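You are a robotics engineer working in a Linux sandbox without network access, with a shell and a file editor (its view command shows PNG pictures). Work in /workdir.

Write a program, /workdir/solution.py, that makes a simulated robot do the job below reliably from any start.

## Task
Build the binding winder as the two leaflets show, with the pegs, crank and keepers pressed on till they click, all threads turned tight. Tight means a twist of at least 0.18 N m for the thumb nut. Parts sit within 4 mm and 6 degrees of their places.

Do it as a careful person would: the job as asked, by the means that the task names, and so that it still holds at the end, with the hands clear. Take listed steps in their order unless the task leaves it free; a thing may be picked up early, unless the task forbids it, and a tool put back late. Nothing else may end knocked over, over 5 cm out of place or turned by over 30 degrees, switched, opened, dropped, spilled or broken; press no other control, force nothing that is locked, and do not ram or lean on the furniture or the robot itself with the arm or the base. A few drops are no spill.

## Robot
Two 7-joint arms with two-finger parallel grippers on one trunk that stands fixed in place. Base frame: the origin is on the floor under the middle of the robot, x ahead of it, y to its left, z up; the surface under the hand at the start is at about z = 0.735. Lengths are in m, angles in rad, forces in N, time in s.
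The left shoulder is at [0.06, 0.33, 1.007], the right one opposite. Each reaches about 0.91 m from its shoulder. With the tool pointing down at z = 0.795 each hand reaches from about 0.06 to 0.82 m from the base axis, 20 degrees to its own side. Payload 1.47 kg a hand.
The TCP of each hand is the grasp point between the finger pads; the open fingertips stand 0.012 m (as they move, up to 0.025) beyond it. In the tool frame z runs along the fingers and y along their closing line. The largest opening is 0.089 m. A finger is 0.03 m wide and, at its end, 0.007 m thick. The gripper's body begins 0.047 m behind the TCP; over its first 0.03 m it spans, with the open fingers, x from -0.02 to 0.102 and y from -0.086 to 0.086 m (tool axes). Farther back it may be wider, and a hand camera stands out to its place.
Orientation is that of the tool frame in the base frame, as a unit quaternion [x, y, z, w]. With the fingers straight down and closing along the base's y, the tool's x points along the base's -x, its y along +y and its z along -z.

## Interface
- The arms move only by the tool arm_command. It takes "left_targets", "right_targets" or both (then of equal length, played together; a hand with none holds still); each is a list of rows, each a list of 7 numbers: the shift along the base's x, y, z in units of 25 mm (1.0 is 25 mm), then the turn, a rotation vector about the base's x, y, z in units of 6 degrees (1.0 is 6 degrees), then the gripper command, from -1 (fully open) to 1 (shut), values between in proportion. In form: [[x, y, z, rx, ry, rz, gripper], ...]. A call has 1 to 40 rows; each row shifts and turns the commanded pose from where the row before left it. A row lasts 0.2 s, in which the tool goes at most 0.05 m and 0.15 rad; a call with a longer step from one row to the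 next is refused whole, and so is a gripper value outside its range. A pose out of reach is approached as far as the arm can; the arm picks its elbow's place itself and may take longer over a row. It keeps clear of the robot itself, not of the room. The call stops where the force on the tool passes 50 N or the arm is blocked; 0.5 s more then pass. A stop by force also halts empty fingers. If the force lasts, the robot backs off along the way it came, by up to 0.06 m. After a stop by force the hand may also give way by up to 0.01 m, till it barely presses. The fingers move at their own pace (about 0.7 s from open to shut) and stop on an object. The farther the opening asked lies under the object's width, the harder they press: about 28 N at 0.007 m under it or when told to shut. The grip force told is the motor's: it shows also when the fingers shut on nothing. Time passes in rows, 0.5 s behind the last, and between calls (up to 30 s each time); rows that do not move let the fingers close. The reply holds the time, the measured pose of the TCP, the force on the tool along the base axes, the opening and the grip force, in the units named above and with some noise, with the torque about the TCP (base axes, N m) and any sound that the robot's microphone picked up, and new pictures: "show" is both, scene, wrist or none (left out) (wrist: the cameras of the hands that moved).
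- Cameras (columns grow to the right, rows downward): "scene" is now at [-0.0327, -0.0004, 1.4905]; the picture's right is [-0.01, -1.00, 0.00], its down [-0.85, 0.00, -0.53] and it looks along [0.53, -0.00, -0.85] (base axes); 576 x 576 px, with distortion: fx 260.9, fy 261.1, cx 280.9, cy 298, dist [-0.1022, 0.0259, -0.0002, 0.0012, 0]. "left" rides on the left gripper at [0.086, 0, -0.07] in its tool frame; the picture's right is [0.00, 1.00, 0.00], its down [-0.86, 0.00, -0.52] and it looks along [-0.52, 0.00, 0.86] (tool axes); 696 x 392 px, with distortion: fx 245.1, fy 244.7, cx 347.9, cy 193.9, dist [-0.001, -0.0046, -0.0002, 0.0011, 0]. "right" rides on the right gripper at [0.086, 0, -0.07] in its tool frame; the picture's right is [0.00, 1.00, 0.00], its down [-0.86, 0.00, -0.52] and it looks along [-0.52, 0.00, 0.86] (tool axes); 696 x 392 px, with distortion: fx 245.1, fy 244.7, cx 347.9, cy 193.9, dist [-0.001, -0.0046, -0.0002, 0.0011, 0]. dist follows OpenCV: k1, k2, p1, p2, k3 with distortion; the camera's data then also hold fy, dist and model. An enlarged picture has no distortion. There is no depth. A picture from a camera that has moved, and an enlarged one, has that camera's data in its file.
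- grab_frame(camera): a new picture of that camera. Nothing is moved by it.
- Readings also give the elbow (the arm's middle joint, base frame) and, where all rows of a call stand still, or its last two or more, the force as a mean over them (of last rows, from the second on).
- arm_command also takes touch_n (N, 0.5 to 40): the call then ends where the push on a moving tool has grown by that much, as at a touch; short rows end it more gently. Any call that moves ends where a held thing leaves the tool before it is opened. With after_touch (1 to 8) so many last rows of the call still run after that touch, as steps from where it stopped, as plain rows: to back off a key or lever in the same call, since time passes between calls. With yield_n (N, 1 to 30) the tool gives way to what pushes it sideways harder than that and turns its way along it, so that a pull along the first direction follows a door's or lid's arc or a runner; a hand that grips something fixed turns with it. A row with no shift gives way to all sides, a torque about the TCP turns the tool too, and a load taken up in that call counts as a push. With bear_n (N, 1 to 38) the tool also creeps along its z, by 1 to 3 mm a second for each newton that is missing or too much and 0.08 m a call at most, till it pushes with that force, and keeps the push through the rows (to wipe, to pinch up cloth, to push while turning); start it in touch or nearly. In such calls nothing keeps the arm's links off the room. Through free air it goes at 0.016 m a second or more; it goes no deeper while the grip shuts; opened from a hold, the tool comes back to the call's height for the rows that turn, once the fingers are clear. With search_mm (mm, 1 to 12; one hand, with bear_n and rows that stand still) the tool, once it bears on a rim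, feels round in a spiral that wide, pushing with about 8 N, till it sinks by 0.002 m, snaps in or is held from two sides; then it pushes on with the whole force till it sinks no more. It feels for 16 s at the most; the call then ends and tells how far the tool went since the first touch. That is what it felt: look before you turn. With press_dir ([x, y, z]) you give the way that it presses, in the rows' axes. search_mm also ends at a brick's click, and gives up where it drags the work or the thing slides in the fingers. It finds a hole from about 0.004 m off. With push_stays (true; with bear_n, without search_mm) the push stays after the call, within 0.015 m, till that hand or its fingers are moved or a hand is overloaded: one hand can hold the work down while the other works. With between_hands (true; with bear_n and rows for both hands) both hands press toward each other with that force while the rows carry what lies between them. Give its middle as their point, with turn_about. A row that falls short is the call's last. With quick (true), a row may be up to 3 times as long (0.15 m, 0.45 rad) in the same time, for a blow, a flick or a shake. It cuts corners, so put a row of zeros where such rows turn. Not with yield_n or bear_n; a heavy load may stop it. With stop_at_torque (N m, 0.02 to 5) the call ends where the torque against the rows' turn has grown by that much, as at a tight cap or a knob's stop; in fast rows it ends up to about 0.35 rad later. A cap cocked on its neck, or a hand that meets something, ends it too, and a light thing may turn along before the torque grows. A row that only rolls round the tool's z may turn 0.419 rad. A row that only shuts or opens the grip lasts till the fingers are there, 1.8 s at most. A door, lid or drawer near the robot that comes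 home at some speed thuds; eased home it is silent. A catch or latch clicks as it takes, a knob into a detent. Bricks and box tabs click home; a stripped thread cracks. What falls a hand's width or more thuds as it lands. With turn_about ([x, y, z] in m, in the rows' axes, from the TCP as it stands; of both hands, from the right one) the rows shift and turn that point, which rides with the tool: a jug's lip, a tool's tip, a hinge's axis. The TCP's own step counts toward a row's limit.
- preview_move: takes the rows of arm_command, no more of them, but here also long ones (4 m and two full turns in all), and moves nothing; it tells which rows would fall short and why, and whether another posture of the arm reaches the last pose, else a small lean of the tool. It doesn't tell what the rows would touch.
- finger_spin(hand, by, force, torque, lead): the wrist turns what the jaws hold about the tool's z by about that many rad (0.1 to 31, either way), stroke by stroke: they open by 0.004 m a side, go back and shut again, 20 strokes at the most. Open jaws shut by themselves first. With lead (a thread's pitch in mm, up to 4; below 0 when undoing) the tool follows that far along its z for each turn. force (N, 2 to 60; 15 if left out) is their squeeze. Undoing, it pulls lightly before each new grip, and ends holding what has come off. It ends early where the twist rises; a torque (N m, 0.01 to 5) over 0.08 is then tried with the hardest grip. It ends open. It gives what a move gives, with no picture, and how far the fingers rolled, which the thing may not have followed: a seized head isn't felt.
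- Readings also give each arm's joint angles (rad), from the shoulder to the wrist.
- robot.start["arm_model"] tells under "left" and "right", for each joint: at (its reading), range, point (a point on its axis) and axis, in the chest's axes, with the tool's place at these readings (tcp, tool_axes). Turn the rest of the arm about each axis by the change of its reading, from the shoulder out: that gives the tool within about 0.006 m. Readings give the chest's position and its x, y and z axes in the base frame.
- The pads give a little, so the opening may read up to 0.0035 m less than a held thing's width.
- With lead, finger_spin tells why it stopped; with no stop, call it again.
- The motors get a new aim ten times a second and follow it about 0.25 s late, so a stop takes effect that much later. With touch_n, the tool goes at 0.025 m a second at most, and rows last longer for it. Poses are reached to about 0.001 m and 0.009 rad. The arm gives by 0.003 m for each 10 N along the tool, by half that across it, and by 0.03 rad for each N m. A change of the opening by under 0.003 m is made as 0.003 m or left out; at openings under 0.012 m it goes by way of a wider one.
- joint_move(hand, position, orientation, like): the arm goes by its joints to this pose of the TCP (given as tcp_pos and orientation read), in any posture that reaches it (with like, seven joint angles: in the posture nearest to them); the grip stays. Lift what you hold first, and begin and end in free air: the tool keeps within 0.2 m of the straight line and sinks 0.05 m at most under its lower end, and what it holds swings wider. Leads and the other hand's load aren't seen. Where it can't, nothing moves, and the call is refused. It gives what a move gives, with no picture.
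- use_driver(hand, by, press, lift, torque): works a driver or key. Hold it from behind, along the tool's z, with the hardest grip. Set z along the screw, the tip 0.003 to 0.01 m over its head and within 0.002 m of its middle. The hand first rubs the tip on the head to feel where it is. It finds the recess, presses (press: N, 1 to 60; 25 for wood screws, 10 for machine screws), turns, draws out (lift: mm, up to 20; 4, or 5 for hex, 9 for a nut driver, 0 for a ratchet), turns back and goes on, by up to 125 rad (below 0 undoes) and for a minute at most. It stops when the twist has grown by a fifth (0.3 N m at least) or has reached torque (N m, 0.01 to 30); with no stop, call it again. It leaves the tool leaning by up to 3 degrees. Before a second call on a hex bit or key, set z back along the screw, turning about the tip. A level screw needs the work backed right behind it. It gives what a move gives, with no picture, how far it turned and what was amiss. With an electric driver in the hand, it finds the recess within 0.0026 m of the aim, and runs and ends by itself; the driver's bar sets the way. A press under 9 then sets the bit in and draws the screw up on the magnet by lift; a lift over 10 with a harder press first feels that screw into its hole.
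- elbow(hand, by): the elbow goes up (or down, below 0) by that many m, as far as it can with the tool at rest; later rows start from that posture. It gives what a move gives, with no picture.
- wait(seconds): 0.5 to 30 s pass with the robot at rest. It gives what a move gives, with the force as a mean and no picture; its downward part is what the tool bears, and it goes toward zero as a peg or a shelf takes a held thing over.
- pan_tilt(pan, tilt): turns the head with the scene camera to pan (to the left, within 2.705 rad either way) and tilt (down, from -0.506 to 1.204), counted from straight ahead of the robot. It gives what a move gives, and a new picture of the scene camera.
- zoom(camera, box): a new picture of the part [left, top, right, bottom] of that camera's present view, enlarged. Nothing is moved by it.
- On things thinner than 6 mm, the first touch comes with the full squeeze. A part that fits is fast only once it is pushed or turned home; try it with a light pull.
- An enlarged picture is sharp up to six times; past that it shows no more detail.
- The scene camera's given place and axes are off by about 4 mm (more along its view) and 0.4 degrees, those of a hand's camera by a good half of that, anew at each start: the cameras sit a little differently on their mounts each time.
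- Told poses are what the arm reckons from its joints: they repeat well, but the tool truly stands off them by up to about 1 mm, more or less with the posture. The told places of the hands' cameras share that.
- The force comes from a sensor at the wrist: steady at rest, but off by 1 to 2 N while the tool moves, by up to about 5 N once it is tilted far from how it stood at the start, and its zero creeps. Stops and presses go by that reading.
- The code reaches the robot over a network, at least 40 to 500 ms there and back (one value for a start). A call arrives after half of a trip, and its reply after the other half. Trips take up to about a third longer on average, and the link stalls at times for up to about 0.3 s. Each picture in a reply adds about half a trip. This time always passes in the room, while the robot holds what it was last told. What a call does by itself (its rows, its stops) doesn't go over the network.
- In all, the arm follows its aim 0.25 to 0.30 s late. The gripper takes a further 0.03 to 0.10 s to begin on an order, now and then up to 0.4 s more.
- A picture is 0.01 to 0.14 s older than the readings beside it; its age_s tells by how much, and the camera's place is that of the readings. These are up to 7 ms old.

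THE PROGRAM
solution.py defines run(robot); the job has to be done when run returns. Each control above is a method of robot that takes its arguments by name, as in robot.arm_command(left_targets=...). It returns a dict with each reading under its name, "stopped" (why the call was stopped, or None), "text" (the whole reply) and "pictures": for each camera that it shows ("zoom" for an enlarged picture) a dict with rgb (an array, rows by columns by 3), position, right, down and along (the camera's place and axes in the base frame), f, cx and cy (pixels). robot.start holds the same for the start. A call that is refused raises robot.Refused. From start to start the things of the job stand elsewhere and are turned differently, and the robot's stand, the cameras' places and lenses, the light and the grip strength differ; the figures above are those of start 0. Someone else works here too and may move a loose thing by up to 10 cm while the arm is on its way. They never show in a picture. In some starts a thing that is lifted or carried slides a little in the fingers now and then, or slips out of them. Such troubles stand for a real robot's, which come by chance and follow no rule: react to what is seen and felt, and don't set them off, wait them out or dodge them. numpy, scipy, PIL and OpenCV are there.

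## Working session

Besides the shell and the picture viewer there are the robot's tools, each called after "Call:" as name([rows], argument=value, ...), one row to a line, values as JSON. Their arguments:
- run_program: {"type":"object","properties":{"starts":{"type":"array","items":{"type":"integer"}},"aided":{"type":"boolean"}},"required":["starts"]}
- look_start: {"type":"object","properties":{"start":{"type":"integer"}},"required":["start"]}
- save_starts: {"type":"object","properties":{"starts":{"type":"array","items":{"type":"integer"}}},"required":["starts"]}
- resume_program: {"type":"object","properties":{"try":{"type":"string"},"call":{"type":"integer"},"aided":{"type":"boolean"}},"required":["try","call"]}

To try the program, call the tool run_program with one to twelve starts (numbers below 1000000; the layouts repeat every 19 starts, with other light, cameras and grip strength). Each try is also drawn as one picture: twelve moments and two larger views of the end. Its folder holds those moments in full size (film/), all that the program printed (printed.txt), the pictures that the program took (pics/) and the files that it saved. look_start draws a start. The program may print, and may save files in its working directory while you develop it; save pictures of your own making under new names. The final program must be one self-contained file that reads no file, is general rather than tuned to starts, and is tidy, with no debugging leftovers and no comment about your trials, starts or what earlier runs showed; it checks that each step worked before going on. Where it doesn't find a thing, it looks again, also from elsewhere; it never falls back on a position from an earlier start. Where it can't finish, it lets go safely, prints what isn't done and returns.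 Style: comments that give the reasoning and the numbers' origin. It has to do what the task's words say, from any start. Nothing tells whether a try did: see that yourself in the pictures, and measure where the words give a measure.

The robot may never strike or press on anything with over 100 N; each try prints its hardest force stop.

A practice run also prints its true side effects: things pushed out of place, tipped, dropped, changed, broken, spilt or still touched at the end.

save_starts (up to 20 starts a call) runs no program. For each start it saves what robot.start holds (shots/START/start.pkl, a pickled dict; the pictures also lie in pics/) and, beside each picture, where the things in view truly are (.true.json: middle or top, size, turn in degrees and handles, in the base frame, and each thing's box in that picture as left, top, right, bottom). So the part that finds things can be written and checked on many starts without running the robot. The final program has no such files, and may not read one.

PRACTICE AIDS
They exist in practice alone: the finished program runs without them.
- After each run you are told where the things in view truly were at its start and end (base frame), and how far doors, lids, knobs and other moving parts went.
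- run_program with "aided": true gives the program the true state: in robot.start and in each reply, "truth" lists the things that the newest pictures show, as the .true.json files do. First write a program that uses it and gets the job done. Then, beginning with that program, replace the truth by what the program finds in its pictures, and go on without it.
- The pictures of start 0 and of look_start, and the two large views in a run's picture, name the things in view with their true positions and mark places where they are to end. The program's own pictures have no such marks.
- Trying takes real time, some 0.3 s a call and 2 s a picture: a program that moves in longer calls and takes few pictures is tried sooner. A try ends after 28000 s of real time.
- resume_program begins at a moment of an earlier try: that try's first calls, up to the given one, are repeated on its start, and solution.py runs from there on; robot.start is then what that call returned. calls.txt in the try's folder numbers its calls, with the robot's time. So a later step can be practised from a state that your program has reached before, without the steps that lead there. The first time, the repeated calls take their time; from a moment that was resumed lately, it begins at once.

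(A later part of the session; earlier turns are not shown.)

```bash
cd /workdir; ls; wc -l src/*; cat build.sh
```

```text
build.sh
dv.py
ed.py
exp
full.py
furn.pkl
lg.py
lib.py
mkworlds.py
mont.py
o1.txt
o2.txt
ortho.py
pics
res0.pkl
res1.pkl
rp.py
rs.py
runs
shots
sm.py
solution.py
src
start0
t1.py
t10.py
t11.py
t12.py
t2.py
t3.py
t4.py
t5.py
t6.py
t7.py
t7b.py
t8.py
t9.py
tm.py
tn.py
tn2.py
tp.py
tr.py
v
worlds0.pkl
worlds1.pkl
   121 src/a_head.py
   200 src/b_shapes.py
    95 src/c_view.py
   161 src/d_edges.py
    61 src/e_find.py
   293 src/f_world.py
   372 src/g_arm.py
   262 src/h_grips.py
   200 src/i_rig.py
   220 src/j_eyes.py
   275 src/k_hands.py
   177 src/l_job.py
   101 src/z_dev.py
  2538 total
#!/bin/bash
# ./build.sh [stand|reel|all|final]
cd /workdir; cat src/[a-y]_*.py > lib.py
case "$1" in
  final) cp lib.py solution.py;;
  "") ;;
  *) (cat lib.py; echo "DEV = '$1'"; cat src/z_dev.py) > solution.py;;
esac
python3 -m pyflakes lib.py 2>/dev/null; python3 -c "import lib"
```

```bash
cd /workdir; cat src/a_head.py src/b_shapes.py src/c_view.py
```

```text
"""Build the binding winder: load the reel, then fit pegs, uprights, reel and keepers to the base.

Every part has a small solid model.  Parts are found by colour in the head camera and measured by
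laying the model's edges onto enlarged pictures of a hand camera.  Grips and arm postures are planned
against the same models.  A part that no hand can take straight to its place is set down on the way.

Lengths are in m and angles in rad; model dimensions are written in mm, as measured in pictures.
A pose is a 4 x 4 matrix.
"""
import contextlib
import functools
import itertools

import cv2
import numpy as np
from scipy.spatial import ConvexHull, cKDTree
from scipy.spatial.transform import Rotation

MM = 0.001
DEG = np.pi / 180
EX, EY, UP = np.eye(3)
HANDS = ("left", "right")
TABLE_Z = 0.735                 # given with the task
BOARD_Z = TABLE_Z + 9 * MM      # top of the grey project board


class Setback(Exception):
    """A step did not work; it is looked at afresh and tried again."""


class GiveUp(Exception):
    """The job cannot be finished."""


# ---------------------------------------------------------------------------------------------
# Poses
# ---------------------------------------------------------------------------------------------

def norm(v):
    return float(np.linalg.norm(v))


def unit(v):
    return np.asarray(v, float) / max(norm(v), 1e-12)


def rot(vector):
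    return cv2.Rodrigues(np.array(vector, float))[0]


def rotvec(R):
    return Rotation.from_matrix(R).as_rotvec()


def angle_between(a, b):
    return float(np.arccos(np.clip(unit(a) @ unit(b), -1, 1)))


def swing(a, b):
    """The least rotation that takes direction a to direction b."""
    axis = np.cross(a, b)
    if norm(axis) < 1e-9:
        axis = np.cross(a, EX if abs(unit(a)[0]) < 0.9 else EY)
    return rot(unit(axis) * angle_between(a, b))


def pose(R=None, p=(0, 0, 0)):
    T = np.eye(4)
    if R is not None:
        T[:3, :3] = R
    T[:3, 3] = p
    return T


def at_mm(x, y, z):
    return pose(p=np.array([x, y, z]) * MM)


def spin(angle):
    return pose(rot(UP * angle))


def inverse(T):
    return pose(T[:3, :3].T, -T[:3, :3].T @ T[:3, 3])


def carry(T, points):
    return np.asarray(points) @ T[:3, :3].T + T[:3, 3]


def shifted(T, shift):
    return pose(T[:3, :3], T[:3, 3] + shift)


def turned(T, R, about):
    """Pose T after the rotation R about a point."""
    return pose(R @ T[:3, :3], R @ (T[:3, 3] - about) + about)


def yaw_of(T):
    return float(np.arctan2(T[1, 0], T[0, 0]))


def heading(angle):
    return np.array([np.cos(angle), np.sin(angle), 0.0])


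def wrap(angle):
    return (angle + np.pi) % (2 * np.pi) - np.pi


def tool_pose(p, closing, along):
    """Tool pose from its closing line (y) and the direction of its fingers (z)."""
    z = unit(along)
    y = unit(closing - z * (closing @ z))
    return pose(np.c_[np.cross(y, z), y, z], p)


def tool_down(p, yaw):
    """Fingers straight down; at yaw 0 the camera is on the robot's side and looks ahead."""
    return tool_pose(p, heading(yaw + np.pi / 2), -UP)


# ---------------------------------------------------------------------------------------------
# Solid models
# ---------------------------------------------------------------------------------------------

class Solid:
    """A convex piece: its corners, its face planes (normals @ x <= offsets inside) and its edges."""

    def __init__(self, corners_mm, colour=None):
        corners = np.asarray(corners_mm, float) * MM
        hull = ConvexHull(corners)
        self.corners, self.colour = corners[hull.vertices], colour
        _, first = np.unique(np.round(hull.equations, 5) + 0.0, axis=0, return_index=True)
        self.normals, self.offsets = hull.equations[first, :3], -hull.equations[first, 3]
        self.centre = (corners.min(0) + corners.max(0)) / 2
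        self.radius = np.linalg.norm(corners - self.centre, axis=1).max()
        face, k = np.nonzero(hull.neighbors > np.arange(len(hull.simplices))[:, None])
        one, two = hull.equations[face, :3], hull.equations[hull.neighbors[face, k], :3]
        ends = corners[hull.simplices[face, (k + 1) % 3]], corners[hull.simplices[face, (k + 2) % 3]]
        self.edges = np.hstack([*ends, one, two])[(one * two).sum(1) < 0.99999]

    def gap(self, points):
        """Distance of points from the piece (a little short near edges), below zero inside."""
        return (points @ self.normals.T - self.offsets).max(-1)

    def hides(self, eye, points, skin):
        """Which points the piece, grown by skin, hides from the eye."""
        rate = (points - eye) @ self.normals.T
        room = self.offsets + skin - self.normals @ eye
        t = room / np.where(np.abs(rate) < 1e-12, 1e-12, rate)
        enter = np.where(rate < -1e-12, t, 0).max(1)
        leave = np.where(rate > -1e-12, t, 1).min(1)
        return enter < np.minimum(leave, 1)


def cuboid(xs, ys, zs, colour=None):
    return Solid(list(itertools.product(xs, ys, zs)), colour)


def rounded(xs, ys, zs, radius, colour=None):
    """A cuboid with rounded edges."""
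    cores = itertools.product(*[(low + radius, high - radius) for low, high in (xs, ys, zs)])
    rays = [unit(d) * radius for d in itertools.product((-1, 0, 1), repeat=3) if any(d)]
    return Solid([core + ray for core in cores for ray in rays], colour)


def circle(x, y, z, radius, sides=32):
    a = np.arange(sides) * 2 * np.pi / sides
    return np.c_[x + radius * np.cos(a), y + radius * np.sin(a), np.full(sides, float(z))]


def lathe(profile, colour=None, sides=32, x=0.0):
    """A turned piece from (radius, height) pairs."""
    return Solid(np.vstack([circle(x, 0, z, r, sides) for r, z in profile]), colour)


def rectangle(x, y, z, half_x, half_y):
    return np.array([[x + a * half_x, y + b * half_y, z] for a, b in ((-1, -1), (1, -1), (1, 1), (-1, 1))], float)


def along_edges(edges, spacing):
    """Evenly spaced points on edges, each with the row of its edge."""
    lengths = np.linalg.norm(edges[:, 3:6] - edges[:, :3], axis=1)
    counts = np.maximum(1, np.round(lengths / spacing)).astype(int)
    index = np.repeat(np.arange(len(edges)), counts)
    share = (np.arange(len(index)) - np.repeat(np.cumsum(counts) - counts, counts) + 0.5) / counts[index]
    rows = edges[index]
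    return rows[:, :3] + (rows[:, 3:6] - rows[:, :3]) * share[:, None], rows


class Shape:
    """Convex pieces, plus the rims of holes as (polygon in mm, normal of the face they lie in)."""

    def __init__(self, solids, rims=(), spacing=1.5 * MM):
        self.solids, self.rims, self.spacing = list(solids), list(rims), spacing
        self.corners = np.vstack([s.corners for s in self.solids])
        self.centre = (self.corners.min(0) + self.corners.max(0)) / 2
        self.radius = np.linalg.norm(self.corners - self.centre, axis=1).max()
        points, rows = [], []
        for solid in self.solids:
            p, r = along_edges(solid.edges, spacing)
            # Where two pieces meet there is no edge to be seen.
            outer = np.ones(len(p), bool)
            for other in self.solids:
                if other is not solid:
                    outer &= other.gap(p) > 0.05 * MM
            points.append(p[outer])
            rows.append(r[outer])
        on_solid = sum(map(len, points))
        for polygon, normal in self.rims:
            start = polygon * MM
            p, r = along_edges(np.hstack([start, np.roll(start, 1, 0), np.tile(normal, (len(start), 2))]), spacing)
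            points.append(p)
            rows.append(r)
        self.points, rows = np.vstack(points), np.vstack(rows)
        self.tangents = rows[:, 3:6] - rows[:, :3]
        self.tangents /= np.linalg.norm(self.tangents, axis=1, keepdims=True)
        self.sides = rows[:, 6:9], rows[:, 9:12]
        # Rims and creases of over 50 degrees show whenever they face the camera, other edges only as outline.
        self.sharp = ((self.sides[0] * self.sides[1]).sum(1) < 0.64) | (np.arange(len(rows)) >= on_solid)
        self.outward = (self.sides[0] + self.sides[1]) / 2 * (np.arange(len(rows)) < on_solid)[:, None]
        self.skin = self.cover_surface(max(2.5 * MM, spacing * 1.5))

    def cover_surface(self, spacing):
        """Points all over the surface, for testing clearances."""
        found = []
        for solid in self.solids:
            low, high = solid.corners.min(0), solid.corners.max(0)
            axes = [np.linspace(a, b, int(np.ceil((b - a) / spacing)) + 1) for a, b in zip(low, high)]
            grid = np.stack(np.meshgrid(*axes, indexing="ij"), -1).reshape(-1, 3)
            gaps = (grid @ solid.normals.T - solid.offsets).astype(np.float32)
            near = np.abs(gaps.max(1)) < 0.55 * spacing
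            face = gaps[near].argmax(1)
            onto = grid[near] - solid.normals[face] * gaps[near].max(1)[:, None]
            found += [onto[solid.gap(onto) < 0.2 * MM], solid.corners]
        return np.vstack(found)

    def moved(self, T):
        """Pieces and rims in another frame, to be joined into a larger shape."""
        return ([Solid(carry(T, s.corners) / MM, s.colour) for s in self.solids],
                [(carry(T, polygon * MM) / MM, T[:3, :3] @ normal) for polygon, normal in self.rims])


def bore(radius, bottom, top):
    return [(circle(0, 0, top, radius), UP), (circle(0, 0, bottom, radius), -UP)]


def prong(side):
    """Half of an upright, 20 x 44 x 92 mm; its rounded edges make it look 0.3 mm smaller all round."""
    outline = [(5.8, 0), (21.7, 0), (21.7, 91.7), (7.9, 91.7), (5.8, 88)]
    return Solid([(x, side * y, z) for x in (-9.7, 9.7) for y, z in outline], "brown")


# Each part has its origin in the middle of its underside and z along the way it is put on.
SHAPES = {
    "board": Shape([cuboid((-380, 380), (-170, 170), (0, 9))], spacing=12 * MM),
    "base": Shape([cuboid((-85, 85), (-75, 75), (0, 22), "wood")],
                  [(rectangle(x, 25, 22, 10.5, 22.5), UP) for x in (-45, 45)]
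                  + [(circle(x, -52, 22, 6.4, 16), UP) for x in (-22, 22)], spacing=3 * MM),
    "block": Shape([cuboid((-110, 110), (-40, 40), (0, 26), "wood")],
                   [(circle(x, 0, 26, r, 16), UP) for x, r in ((-85, 6.5), (0, 5.5), (85, 6.5))], spacing=3 * MM),
    "axle": Shape([lathe([(4, 0), (5, 1), (5, 26)], sides=24), lathe([(12.5, 26), (12.5, 32)], "teal"),
                   lathe([(44.3, 32), (45, 32.7), (45, 36.3), (44.3, 37)], "teal", 64),
                   lathe([(5, 37), (5, 133), (4, 134)], sides=24)], [(circle(0, 0, 134, 4, 24), UP)], spacing=2 * MM),
    "roll": Shape([lathe([(28, 0), (28, 32)], "pink", 48)], bore(8.7, 0, 32) + bore(5.7, 0, 32), spacing=2 * MM),
    "disc": Shape([lathe([(44.3, 0), (45, 0.7), (45, 4.3), (44.3, 5)], "teal", 64),
                   lathe([(12.5, 5), (12.5, 13)], "teal")], bore(5.4, 0, 13), spacing=2 * MM),
    "nut": Shape([lathe([(15.5, 0), (15.5, 12)], "black", 12)], bore(5.7, 0, 12), spacing=1 * MM),
    "crank": Shape([lathe([(11, 0), (11, 17)], "red"), rounded((7, 46), (-7, 7), (0.5, 12.5), 2.5, "red"),
                    lathe([(4, 12), (4, 16)], "wood", 16, 38),
                    lathe([(4, 16), (7, 19.5), (7, 36.5), (5, 38.5)], "wood", 24, 38)],
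                   [(circle(0, 0, 0, 5.3), -UP)], spacing=1 * MM),
    "peg": Shape([lathe([(5, 0), (6, 1), (6, 50.5)], "gold", 24),
                  lathe([(6, 50.5), (8, 55), (8, 59), (3.9, 63)], "gold", 24)], spacing=1 * MM),
    "upright": Shape([prong(-1), prong(1), cuboid((-9.7, 9.7), (-5.8, 5.8), (0, 71), "brown")]),
    "keeper": Shape([rounded((-9.85, 9.85), (-21.85, 21.85), (9, 19.85), 1.5, "black"),
                     cuboid((-9.5, 9.5), (-5.3, 5.3), (0, 10), "black")], spacing=1 * MM),
}


def joined(*pieces):
    """One shape from (shape, pose) pairs."""
    moved = [shape.moved(T) for shape, T in pieces]
    return Shape(sum((m[0] for m in moved), []), sum((m[1] for m in moved), []), spacing=2 * MM)


# Heights of the reel's parts on the axle, in mm.  The nut meets the thread 9 mm above its seat.
SEATS = {"roll": 37, "disc": 69, "nut": 82, "crank": 120}
THREAD_START = 91
ROUND_NUT = Shape([lathe([(15.2, 0), (15.2, 12)], "black")])    # on the reel its turn is not known
REEL = [(SHAPES["axle"], np.eye(4))]
for layer in SEATS:
    REEL.append((ROUND_NUT if layer == "nut" else SHAPES[layer], at_mm(0, 0, SEATS[layer])))
    SHAPES["axle+" + layer] = joined(*REEL)
SHAPES["reel"] = SHAPES.pop("axle+crank")

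# Turns that leave a part looking the same; parts in ROUND may also be turned about z at will.
HALF_TURN = spin(np.pi)
TWINS = {"upright": [HALF_TURN], "keeper": [HALF_TURN], "block": [HALF_TURN],
         "roll": [pose(rot(EX * np.pi), (0, 0, 32 * MM))], "nut": [pose(rot(EX * np.pi), (0, 0, 12 * MM))]}
ROUND = ("axle", "roll", "disc", "nut", "peg", "axle+roll", "axle+disc", "axle+nut")


def resting_side(shape, middle_mm, up):
    """Which way is up for a part that lies on the face of its hull that is under its middle."""
    planes = ConvexHull(shape.corners).equations
    rate = -planes[:, :3] @ unit(up)
    depth = -(planes[:, :3] @ np.array(middle_mm) * MM + planes[:, 3]) / np.maximum(rate, 1e-9)
    return -planes[depth.argmin(), :3]


# The ways each part can lie, as the direction in the part that then points up; the usual one first.
RESTS = {kind: [resting_side(SHAPES[kind], middle, up) for up in ups] for kind, middle, ups in (
    ("base", (0, 0, 11), [UP]), ("block", (0, 0, 13), [UP]),
    ("axle", (0, 0, 50), [UP, EX, EX + UP]), ("roll", (0, 0, 16), [UP, EX]), ("disc", (0, 0, 3), [UP, -UP]),
    ("nut", (0, 0, 6), [UP, heading(15 * DEG)]), ("peg", (0, 0, 33), [EX, UP]),
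    ("crank", (15, 0, 11), [EY, -EY, UP, -UP]), ("upright", (0, 0, 44), [UP, EX, EY]),
    ("keeper", (0, 0, 13), [UP, -UP, EX, EY + UP, EY]),
    ("reel", (0, 0, 55), [heading(a * 45 * DEG) for a in (4, 3, 5, 2, 6, 1, 7)]))}


# ---------------------------------------------------------------------------------------------
# Pictures
# ---------------------------------------------------------------------------------------------

class View:
    """An undistorted picture with its camera's pose (axes: right, down, along)."""

    def __init__(self, camera, rgb, told, f, centre):
        self.camera, self.rgb, self.told, self.f, self.centre = camera, rgb, told, f, np.array(centre, float)
        self.T = told               # the told pose once the mount's error is taken off
        self.screens = []           # (solid, pose) of the robot's own pieces that may be in the way
        self.levels = []

    def in_frame(self, T):
        """The same view, with places counted in the frame T."""
        view = View(self.camera, self.rgb, inverse(T) @ self.T, self.f, self.centre)
        view.screens = [(solid, inverse(T) @ S) for solid, S in self.screens]
        return view

    def project(self, points):
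        local = (np.asarray(points) - self.T[:3, 3]) @ self.T[:3, :3]
        return self.f * local[..., :2] / np.maximum(local[..., 2:], 1e-3) + self.centre

    def on_plane(self, pixels, z):
        """Where the rays of these pixels meet the level plane at height z."""
        xy = (np.asarray(pixels, float) - self.centre) / self.f
        rays = np.concatenate([xy, np.ones_like(xy[..., :1])], -1) @ self.T[:3, :3].T
        return self.T[:3, 3] + rays * (z - self.T[2, 3]) / np.minimum(rays[..., 2:], -1e-3)

    def pixel_size(self, point):
        return max((point - self.T[:3, 3]) @ self.T[:3, 2], 0.02) / self.f

    def contains(self, pixels, margin=0):
        h, w = self.rgb.shape[:2]
        return ((pixels >= margin) & (pixels <= np.array([w, h]) - 1 - margin)).all(-1)

    def flatten(self, image, origin, across, down, size):
        """A plane as seen face on: its pixel (0, 0) lies at origin, and across and down are one pixel's steps."""
        lens = np.array([[self.f, 0, self.centre[0]], [0, self.f, self.centre[1]], [0, 0, 1]])
        warp = lens @ self.T[:3, :3].T @ np.c_[across, down, origin - self.T[:3, 3]]
        return cv2.warpPerspective(image, warp, size, flags=cv2.INTER_LINEAR | cv2.WARP_INVERSE_MAP,
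                                   borderMode=cv2.BORDER_REPLICATE)

    def outline(self, corners):
        """The polygon that a convex piece covers, in sixteenths of a pixel."""
        local = (corners - self.T[:3, 3]) @ self.T[:3, :3]
        near = 0.01
        ahead, behind = local[local[:, 2] >= near], local[local[:, 2] < near]
        if not len(ahead):
            return np.full((1, 1, 2), -1600, np.int32)
        cuts = [ahead + (b - ahead) * (near - ahead[:, 2:]) / (b[2] - ahead[:, 2:]) for b in behind]
        local = np.vstack([ahead, *cuts])
        return cv2.convexHull(np.round((self.f * local[:, :2] / local[:, 2:] + self.centre) * 16).astype(np.int32))

    def cover(self, pieces):
        """Mask of the pixels that convex pieces cover, each given by its corners."""
        mask = np.zeros(self.rgb.shape[:2], np.uint8)
        for corners in pieces:
            cv2.fillConvexPoly(mask, self.outline(corners), 1, shift=4)
        return mask > 0

    def level(self, k):
        """The picture halved k times, as logarithms so that an edge in shadow counts like a lit one."""
        if not self.levels:
            self.levels.append(np.log(cv2.GaussianBlur(self.rgb.astype(np.float32), (0, 0), 0.7) + 20))
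        while len(self.levels) <= k:
            self.levels.append(cv2.pyrDown(self.levels[-1]))
        return self.levels[k]


def camera_pose(picture):
    axes = np.c_[picture["right"], picture["down"], picture["along"]]
    return pose(Rotation.from_matrix(axes).as_matrix(), picture["position"])


def stitch(tiles):
    """One large view from enlarged pictures that were taken from the same place."""
    f = min(t.f for t in tiles)
    low = np.min([-t.centre / t.f for t in tiles], 0)
    high = np.max([(np.array(t.rgb.shape[1::-1]) - t.centre) / t.f for t in tiles], 0)
    size, centre = tuple(((high - low) * f).astype(int)), -low * f
    total, weight = np.zeros(size[::-1] + (3,), np.float32), np.zeros(size[::-1], np.float32)
    for tile in tiles:
        warp = np.c_[np.eye(2) * f / tile.f, centre - tile.centre * f / tile.f]
        h, w = tile.rgb.shape[:2]
        # Fading each tile out at its border leaves no seam that could pass for an edge.
        fade = np.outer(np.minimum(np.arange(h), np.arange(h)[::-1]) + 0.01,
                        np.minimum(np.arange(w), np.arange(w)[::-1]) + 0.01).astype(np.float32)
        fade = cv2.warpAffine(fade, warp, size)
        total += cv2.warpAffine(tile.rgb, warp, size, borderMode=cv2.BORDER_REPLICATE) * fade[..., None]
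        weight += fade
    rgb = np.where(weight[..., None] > 0, total / np.maximum(weight, 1e-6)[..., None] + 0.5, 128)
    return View(tiles[0].camera, rgb.astype(np.uint8), tiles[0].told, f, centre)
```

```bash
cd /workdir; cat src/d_edges.py src/e_find.py
```

```text
# ---------------------------------------------------------------------------------------------
# Measuring: a model's edges are laid onto the edges in the pictures
# ---------------------------------------------------------------------------------------------

def visible_edges(view, shape, T, others=()):
    """The model's edge points that the view shows: places, pixels, normals in the picture and outward directions."""
    eye = view.T[:3, 3]
    local_eye = carry(inverse(T), eye)
    one, two = (((shape.points - local_eye) * side).sum(1) < 0 for side in shape.sides)
    index = np.nonzero((one != two) | (shape.sharp & one))[0]
    places = carry(T, shape.points[index])
    pixels = view.project(places)
    shown = view.contains(pixels, 4)
    for solid in shape.solids:
        shown &= ~solid.hides(local_eye, shape.points[index], -0.1 * MM)
    middle = carry(T, shape.centre)
    for solid, S in [*others, *view.screens]:
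        centre = carry(S, solid.centre)
        if norm(np.cross(centre - eye, unit(middle - eye))) < solid.radius + shape.radius:
            back = inverse(S)
            shown &= ~solid.hides(carry(back, eye), carry(back, places), 0.8 * MM)
    run = view.project(places + shape.tangents[index] @ T[:3, :3].T * MM) - pixels
    normals = run[:, ::-1] * (1, -1) / np.maximum(np.linalg.norm(run, axis=1, keepdims=True), 1e-9)
    return places[shown], pixels[shown], normals[shown], shape.outward[index[shown]] @ T[:3, :3].T


def contrast_across(view, level, pixels, normals, steps):
    """How fast the colour changes along each normal, at these steps from its pixel."""
    steps = np.r_[steps[0] - 1, steps, steps[-1] + 1]
    line = pixels[:, None] / 2 ** level + normals[:, None] * steps[:, None]
    beside = (normals[:, ::-1] * (1.5, -1.5))[:, None]
    profile = sum(cv2.remap(view.level(level), (line + k * beside).astype(np.float32), None, cv2.INTER_LINEAR,
                            borderMode=cv2.BORDER_REPLICATE) for k in (-1, 0, 1)) / 3
    return np.linalg.norm(profile[:, 2:] - profile[:, :-2], axis=2)


def edgeness(contrast):
    """0 for grain and soft shadows, near 1 for a clear edge (a change of 12 % over two pixels gives 0.5)."""
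    return contrast ** 2 / (contrast ** 2 + 0.12 ** 2)


def edge_terms(view, shape, T, reach, others=()):
    """How far each edge point lies from the picture's edge (m), how that changes with pose and girth, and its weight."""
    places, pixels, normals, outward = visible_edges(view, shape, T, others)
    if len(places) < 8:
        return np.zeros(0), np.zeros((0, 7)), np.zeros(0)
    middle = carry(T, shape.centre)
    span = max(reach / view.pixel_size(middle), 1.2)
    level = int(np.clip(np.log2(span / 2), 0, 3))
    span /= 2 ** level
    steps = np.arange(-int(2 * span) - 2, int(2 * span) + 3, dtype=float)
    contrast = contrast_across(view, level, pixels, normals, steps)
    before, here, after = contrast[:, :-2], contrast[:, 1:-1], contrast[:, 2:]
    peaks = (here >= before) & (here > after)
    offsets = steps[1:-1] + np.where(peaks, 0.5 * (after - before) / np.maximum(2 * here - before - after, 1e-6), 0)
    merit = peaks * edgeness(here) * np.exp(-0.5 * (offsets / span) ** 2)
    best = np.arange(len(places)), merit.argmax(1)
    local = (places - view.T[:3, 3]) @ view.T[:3, :3]
    across = np.c_[normals, -(normals * local[:, :2]).sum(1) / local[:, 2]] @ view.T[:3, :3].T
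    slopes = np.c_[across, np.cross(places - middle, across), (across * outward).sum(1)]
    return offsets[best] * 2 ** level * local[:, 2] / view.f, slopes, merit[best]


def edge_information(view, shape, T, reach, others=()):
    """Normal equations of one view, and the share of the model's edges that found an edge."""
    misses, slopes, weights = edge_terms(view, shape, T, reach, others)
    if not len(misses):
        return np.zeros((6, 6)), np.zeros(6), 0.0
    # Neighbouring points err alike, so a view counts as 40 independent ones at the most.
    noise = max(0.3 * reach, 0.6 * view.pixel_size(carry(T, shape.centre)), 0.2 * MM)
    weighted = slopes.T * weights * min(1, 40 / len(misses)) / noise ** 2
    matrix, pull = weighted @ slopes, weighted @ misses
    # Blur and rounded edges make a part look some 0.2 mm thinner or thicker, which must not pass for distance.
    girth = matrix[:6, 6] / (matrix[6, 6] + 1 / (0.2 * MM) ** 2)
    return matrix[:6, :6] - np.outer(girth, matrix[6, :6]), pull[:6] - girth * pull[6], float(weights.mean())


def nudged(T, step, about):
    return shifted(turned(T, rot(step[3:]), about), step[:3])


def near_pose(shape, expected, shift, turn, axes=np.eye(3), pivot=None):
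    """What is known beforehand: the pose, to within these shifts of a pivot and turns along the given axes."""
    frame = np.kron(np.eye(2), axes)
    matrix = frame @ np.diag(1 / np.r_[np.ones(3) * shift, np.ones(3) * turn] ** 2) @ frame.T
    pivot = shape.centre if pivot is None else pivot

    def knowledge(T):
        back = np.r_[carry(expected, pivot) - carry(T, pivot), rotvec(expected[:3, :3] @ T[:3, :3].T)]
        lever = np.eye(6)
        lever[:3, 3:] = np.cross(np.eye(3), T[:3, :3] @ (pivot - shape.centre)).T
        return lever.T @ matrix @ lever, lever.T @ matrix @ back
    return knowledge


def slide_onto_edges(view, shape, T, reach, others=(), normal=UP):
    """Shift the model within a plane to where most of its edges meet edges of the picture."""
    _, pixels, normals, _ = visible_edges(view, shape, T, others)
    if len(pixels) < 8:
        return T
    middle = carry(T, shape.centre)
    span = reach / view.pixel_size(middle)
    level = int(np.clip(np.log2(span / 8), 0, 3))
    n = int(span / 2 ** level) + 1
    edges = edgeness(contrast_across(view, level, pixels, normals, np.arange(-n - 1, n + 2, dtype=float)))
    shifts = np.array([s for s in itertools.product(range(-n, n + 1), repeat=2) if np.hypot(*s) <= n])
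    columns = np.round(shifts @ normals.T).astype(int) + n + 1
    merit = edges[np.arange(len(pixels)), columns].mean(1) * (1 - 0.15 * (shifts ** 2).sum(1) / n ** 2)
    pixel = view.project(middle) + shifts[merit.argmax()] * 2 ** level
    ray = view.T[:3, :3] @ np.r_[(pixel - view.centre) / view.f, 1]
    if abs(unit(ray) @ normal) < 0.4:
        normal = ray
    return shifted(T, view.T[:3, 3] + ray * ((middle - view.T[:3, 3]) @ normal) / (ray @ normal) - middle)


def fit(views, shape, T, knowledge, reach=2.5 * MM, others=()):
    """The pose that suits the views and the knowledge best, and the share of its edges that were found."""
    finest = max(0.35 * MM, min(view.pixel_size(carry(T, shape.centre)) for view in views))
    for stage in [*np.geomspace(max(reach, finest), finest, 9), finest, finest, finest]:
        terms = [edge_information(view, shape, T, stage, others) for view in views]
        matrix, pull = knowledge(T)
        step = np.linalg.solve(matrix + sum(t[0] for t in terms), pull + sum(t[1] for t in terms))
        T = nudged(T, step, carry(T, shape.centre))
    return T, float(np.mean([t[2] for t in terms]))


def best_fit(fits):
    return max(fits, key=lambda fitted: fitted[1])


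def calibrate(views, things, shift, turn, first=np.zeros(3)):
    """The error of a camera's mount, from things given as (shape, pose, knowledge) that its views show.

    Returns the correction in the camera's axes, the things' poses and the share of edges that were found.
    """
    error, poses, size = np.r_[first, 0, 0, 0], [T for _, T, _ in things], 6 + 6 * len(things)
    finest = max(0.35 * MM, views[0].pixel_size(poses[0][:3, 3]))
    for stage in [*np.geomspace(2 * shift, finest, 12), finest, finest]:
        matrix, pull, shares = np.zeros((size, size)), np.zeros(size), []
        matrix[:6, :6] = np.diag(1 / np.repeat([shift, turn], 3) ** 2)
        pull[:6] = -matrix[:6, :6] @ error
        for k, ((shape, _, knowledge), T) in enumerate(zip(things, poses)):
            own = np.eye(6, size, 6 + 6 * k)
            terms = [(own, *knowledge(T))]
            for view in views:
                view.T = view.told @ pose(rot(error[3:]), error[:3])
                # To the picture, a move of the camera is the opposite move of the thing.
                R, lever = view.T[:3, :3], carry(T, shape.centre) - view.T[:3, 3]
                both = own.copy()
                both[:, :6] = -np.block([[R, np.cross(R.T, lever).T], [np.zeros((3, 3)), R]])
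                *equations, share = edge_information(view, shape, T, stage)
                terms.append((both, *equations))
                shares.append(share)
            matrix += sum(J.T @ m @ J for J, m, _ in terms)
            pull += sum(J.T @ p for J, _, p in terms)
        step = np.linalg.solve(matrix, pull).reshape(-1, 6)
        error += step[0]
        poses = [nudged(T, s, carry(T, shape.centre)) for (shape, _, _), T, s in zip(things, poses, step[1:])]
    return pose(rot(error[3:]), error[:3]), poses, float(np.mean(shares))


# ---------------------------------------------------------------------------------------------
# Finding the board and the leaflets
# ---------------------------------------------------------------------------------------------

LEAFLET_LEAN = 30 * DEG
# Width, height and the heavily inked patches (left, right, bottom, top; mm from the middle of the foot).
LEAFLETS = [(420, 304, [(-196, 30, 281, 299), (-190, -107, 178, 208), (-90, 40, 25, 55), (-60, 28, 55, 120),
                        (62, 180, 13, 118), (52, 180, 126, 140), (28, 78, 195, 232)]),
            (360, 274, [(-175, 92, 249, 267), (-160, -104, 144, 160), (-64, -34, 190, 212), (-53, 12, 28, 76),
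                        (66, 146, 20, 100), (42, 158, 112, 124)])]


def find_board(view):
    """The board's pose: it is the dark rectangle with light table all round it."""
    step, rim = 4 * MM, 3
    pattern = np.pad(np.zeros((85, 190), np.float32), rim, constant_values=1)
    pattern[2 * rim:-2 * rim, 2 * rim:-2 * rim] = np.nan
    pattern = (pattern == 1) / np.sum(pattern == 1) - (pattern == 0) / np.sum(pattern == 0)
    brightness, found = view.level(0).mean(2), []
    for yaw in np.arange(-120, -59, 1.5) * DEG:
        across, down = heading(yaw) * step, heading(yaw - np.pi / 2) * step
        origin = np.array([0.48, 0.08, BOARD_Z]) - 180 * across - 110 * down
        flat = view.flatten(brightness, origin, across, down, (360, 220))
        _, merit, _, (u, v) = cv2.minMaxLoc(cv2.matchTemplate(flat, pattern.astype(np.float32), cv2.TM_CCORR))
        middle = origin + (u + rim + 94.5) * across + (v + rim + 42) * down
        found.append((merit, pose(rot(UP * yaw), middle - 9 * MM * UP)))
    merit, T = max(found, key=lambda f: f[0])
    T, share = fit([view], SHAPES["board"], T, near_pose(SHAPES["board"], T, 0.01, (0.01, 0.01, 0.05)), 6 * MM)
    if merit < 0.15 or share < 0.35:
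        raise Setback("the project board is not in view")
    return pose(rot(UP * yaw_of(T)), [T[0, 3], T[1, 3], TABLE_Z])


def find_leaflet(view, board, width, height, patches):
    """A leaflet as a solid wedge with its pose, found by where it carries ink; None if it is not seen."""
    step = 5
    pattern = np.zeros((height // step, width // step), np.float32)
    for left, right, bottom, top in patches:
        pattern[(height - top) // step:(height - bottom) // step,
                (left + width // 2) // step:(right + width // 2) // step] = 1
    ink = cv2.GaussianBlur(-view.level(0).min(2), (0, 0), 3)

    def match(yaw, depth):
        across, back = heading(yaw), heading(yaw + np.pi / 2)
        down = -UP * np.cos(LEAFLET_LEAN) - back * np.sin(LEAFLET_LEAN)
        foot = board[:3, 3] + back * depth - across * 0.6
        flat = view.flatten(ink, foot - down * height * MM, across * step * MM, down * step * MM, (280, len(pattern)))
        _, merit, _, (u, _) = cv2.minMaxLoc(cv2.matchTemplate(flat, pattern, cv2.TM_CCOEFF_NORMED))
        return merit, yaw, depth, foot + across * (u * step + width / 2) * MM

    best = max((match(yaw_of(board) + a * DEG, d) for a in range(-28, 29, 4) for d in np.arange(0.05, 0.5, 0.012)),
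               key=lambda m: m[0])
    for turn, shift in ((2 * DEG, 6 * MM), (1 * DEG, 3 * MM)):
        best = max((match(best[1] + a * turn, best[2] + d * shift) for a in range(-2, 3) for d in range(-4, 5)),
                   key=lambda m: m[0])
    if best[0] < 0.5:
        return None
    profile = [(0, 0), (height * np.sin(LEAFLET_LEAN), height * np.cos(LEAFLET_LEAN)), (195, 0)]
    return Solid([(x, y, z) for x in (-width / 2, width / 2) for y, z in profile]), pose(rot(UP * best[1]), best[3])
```

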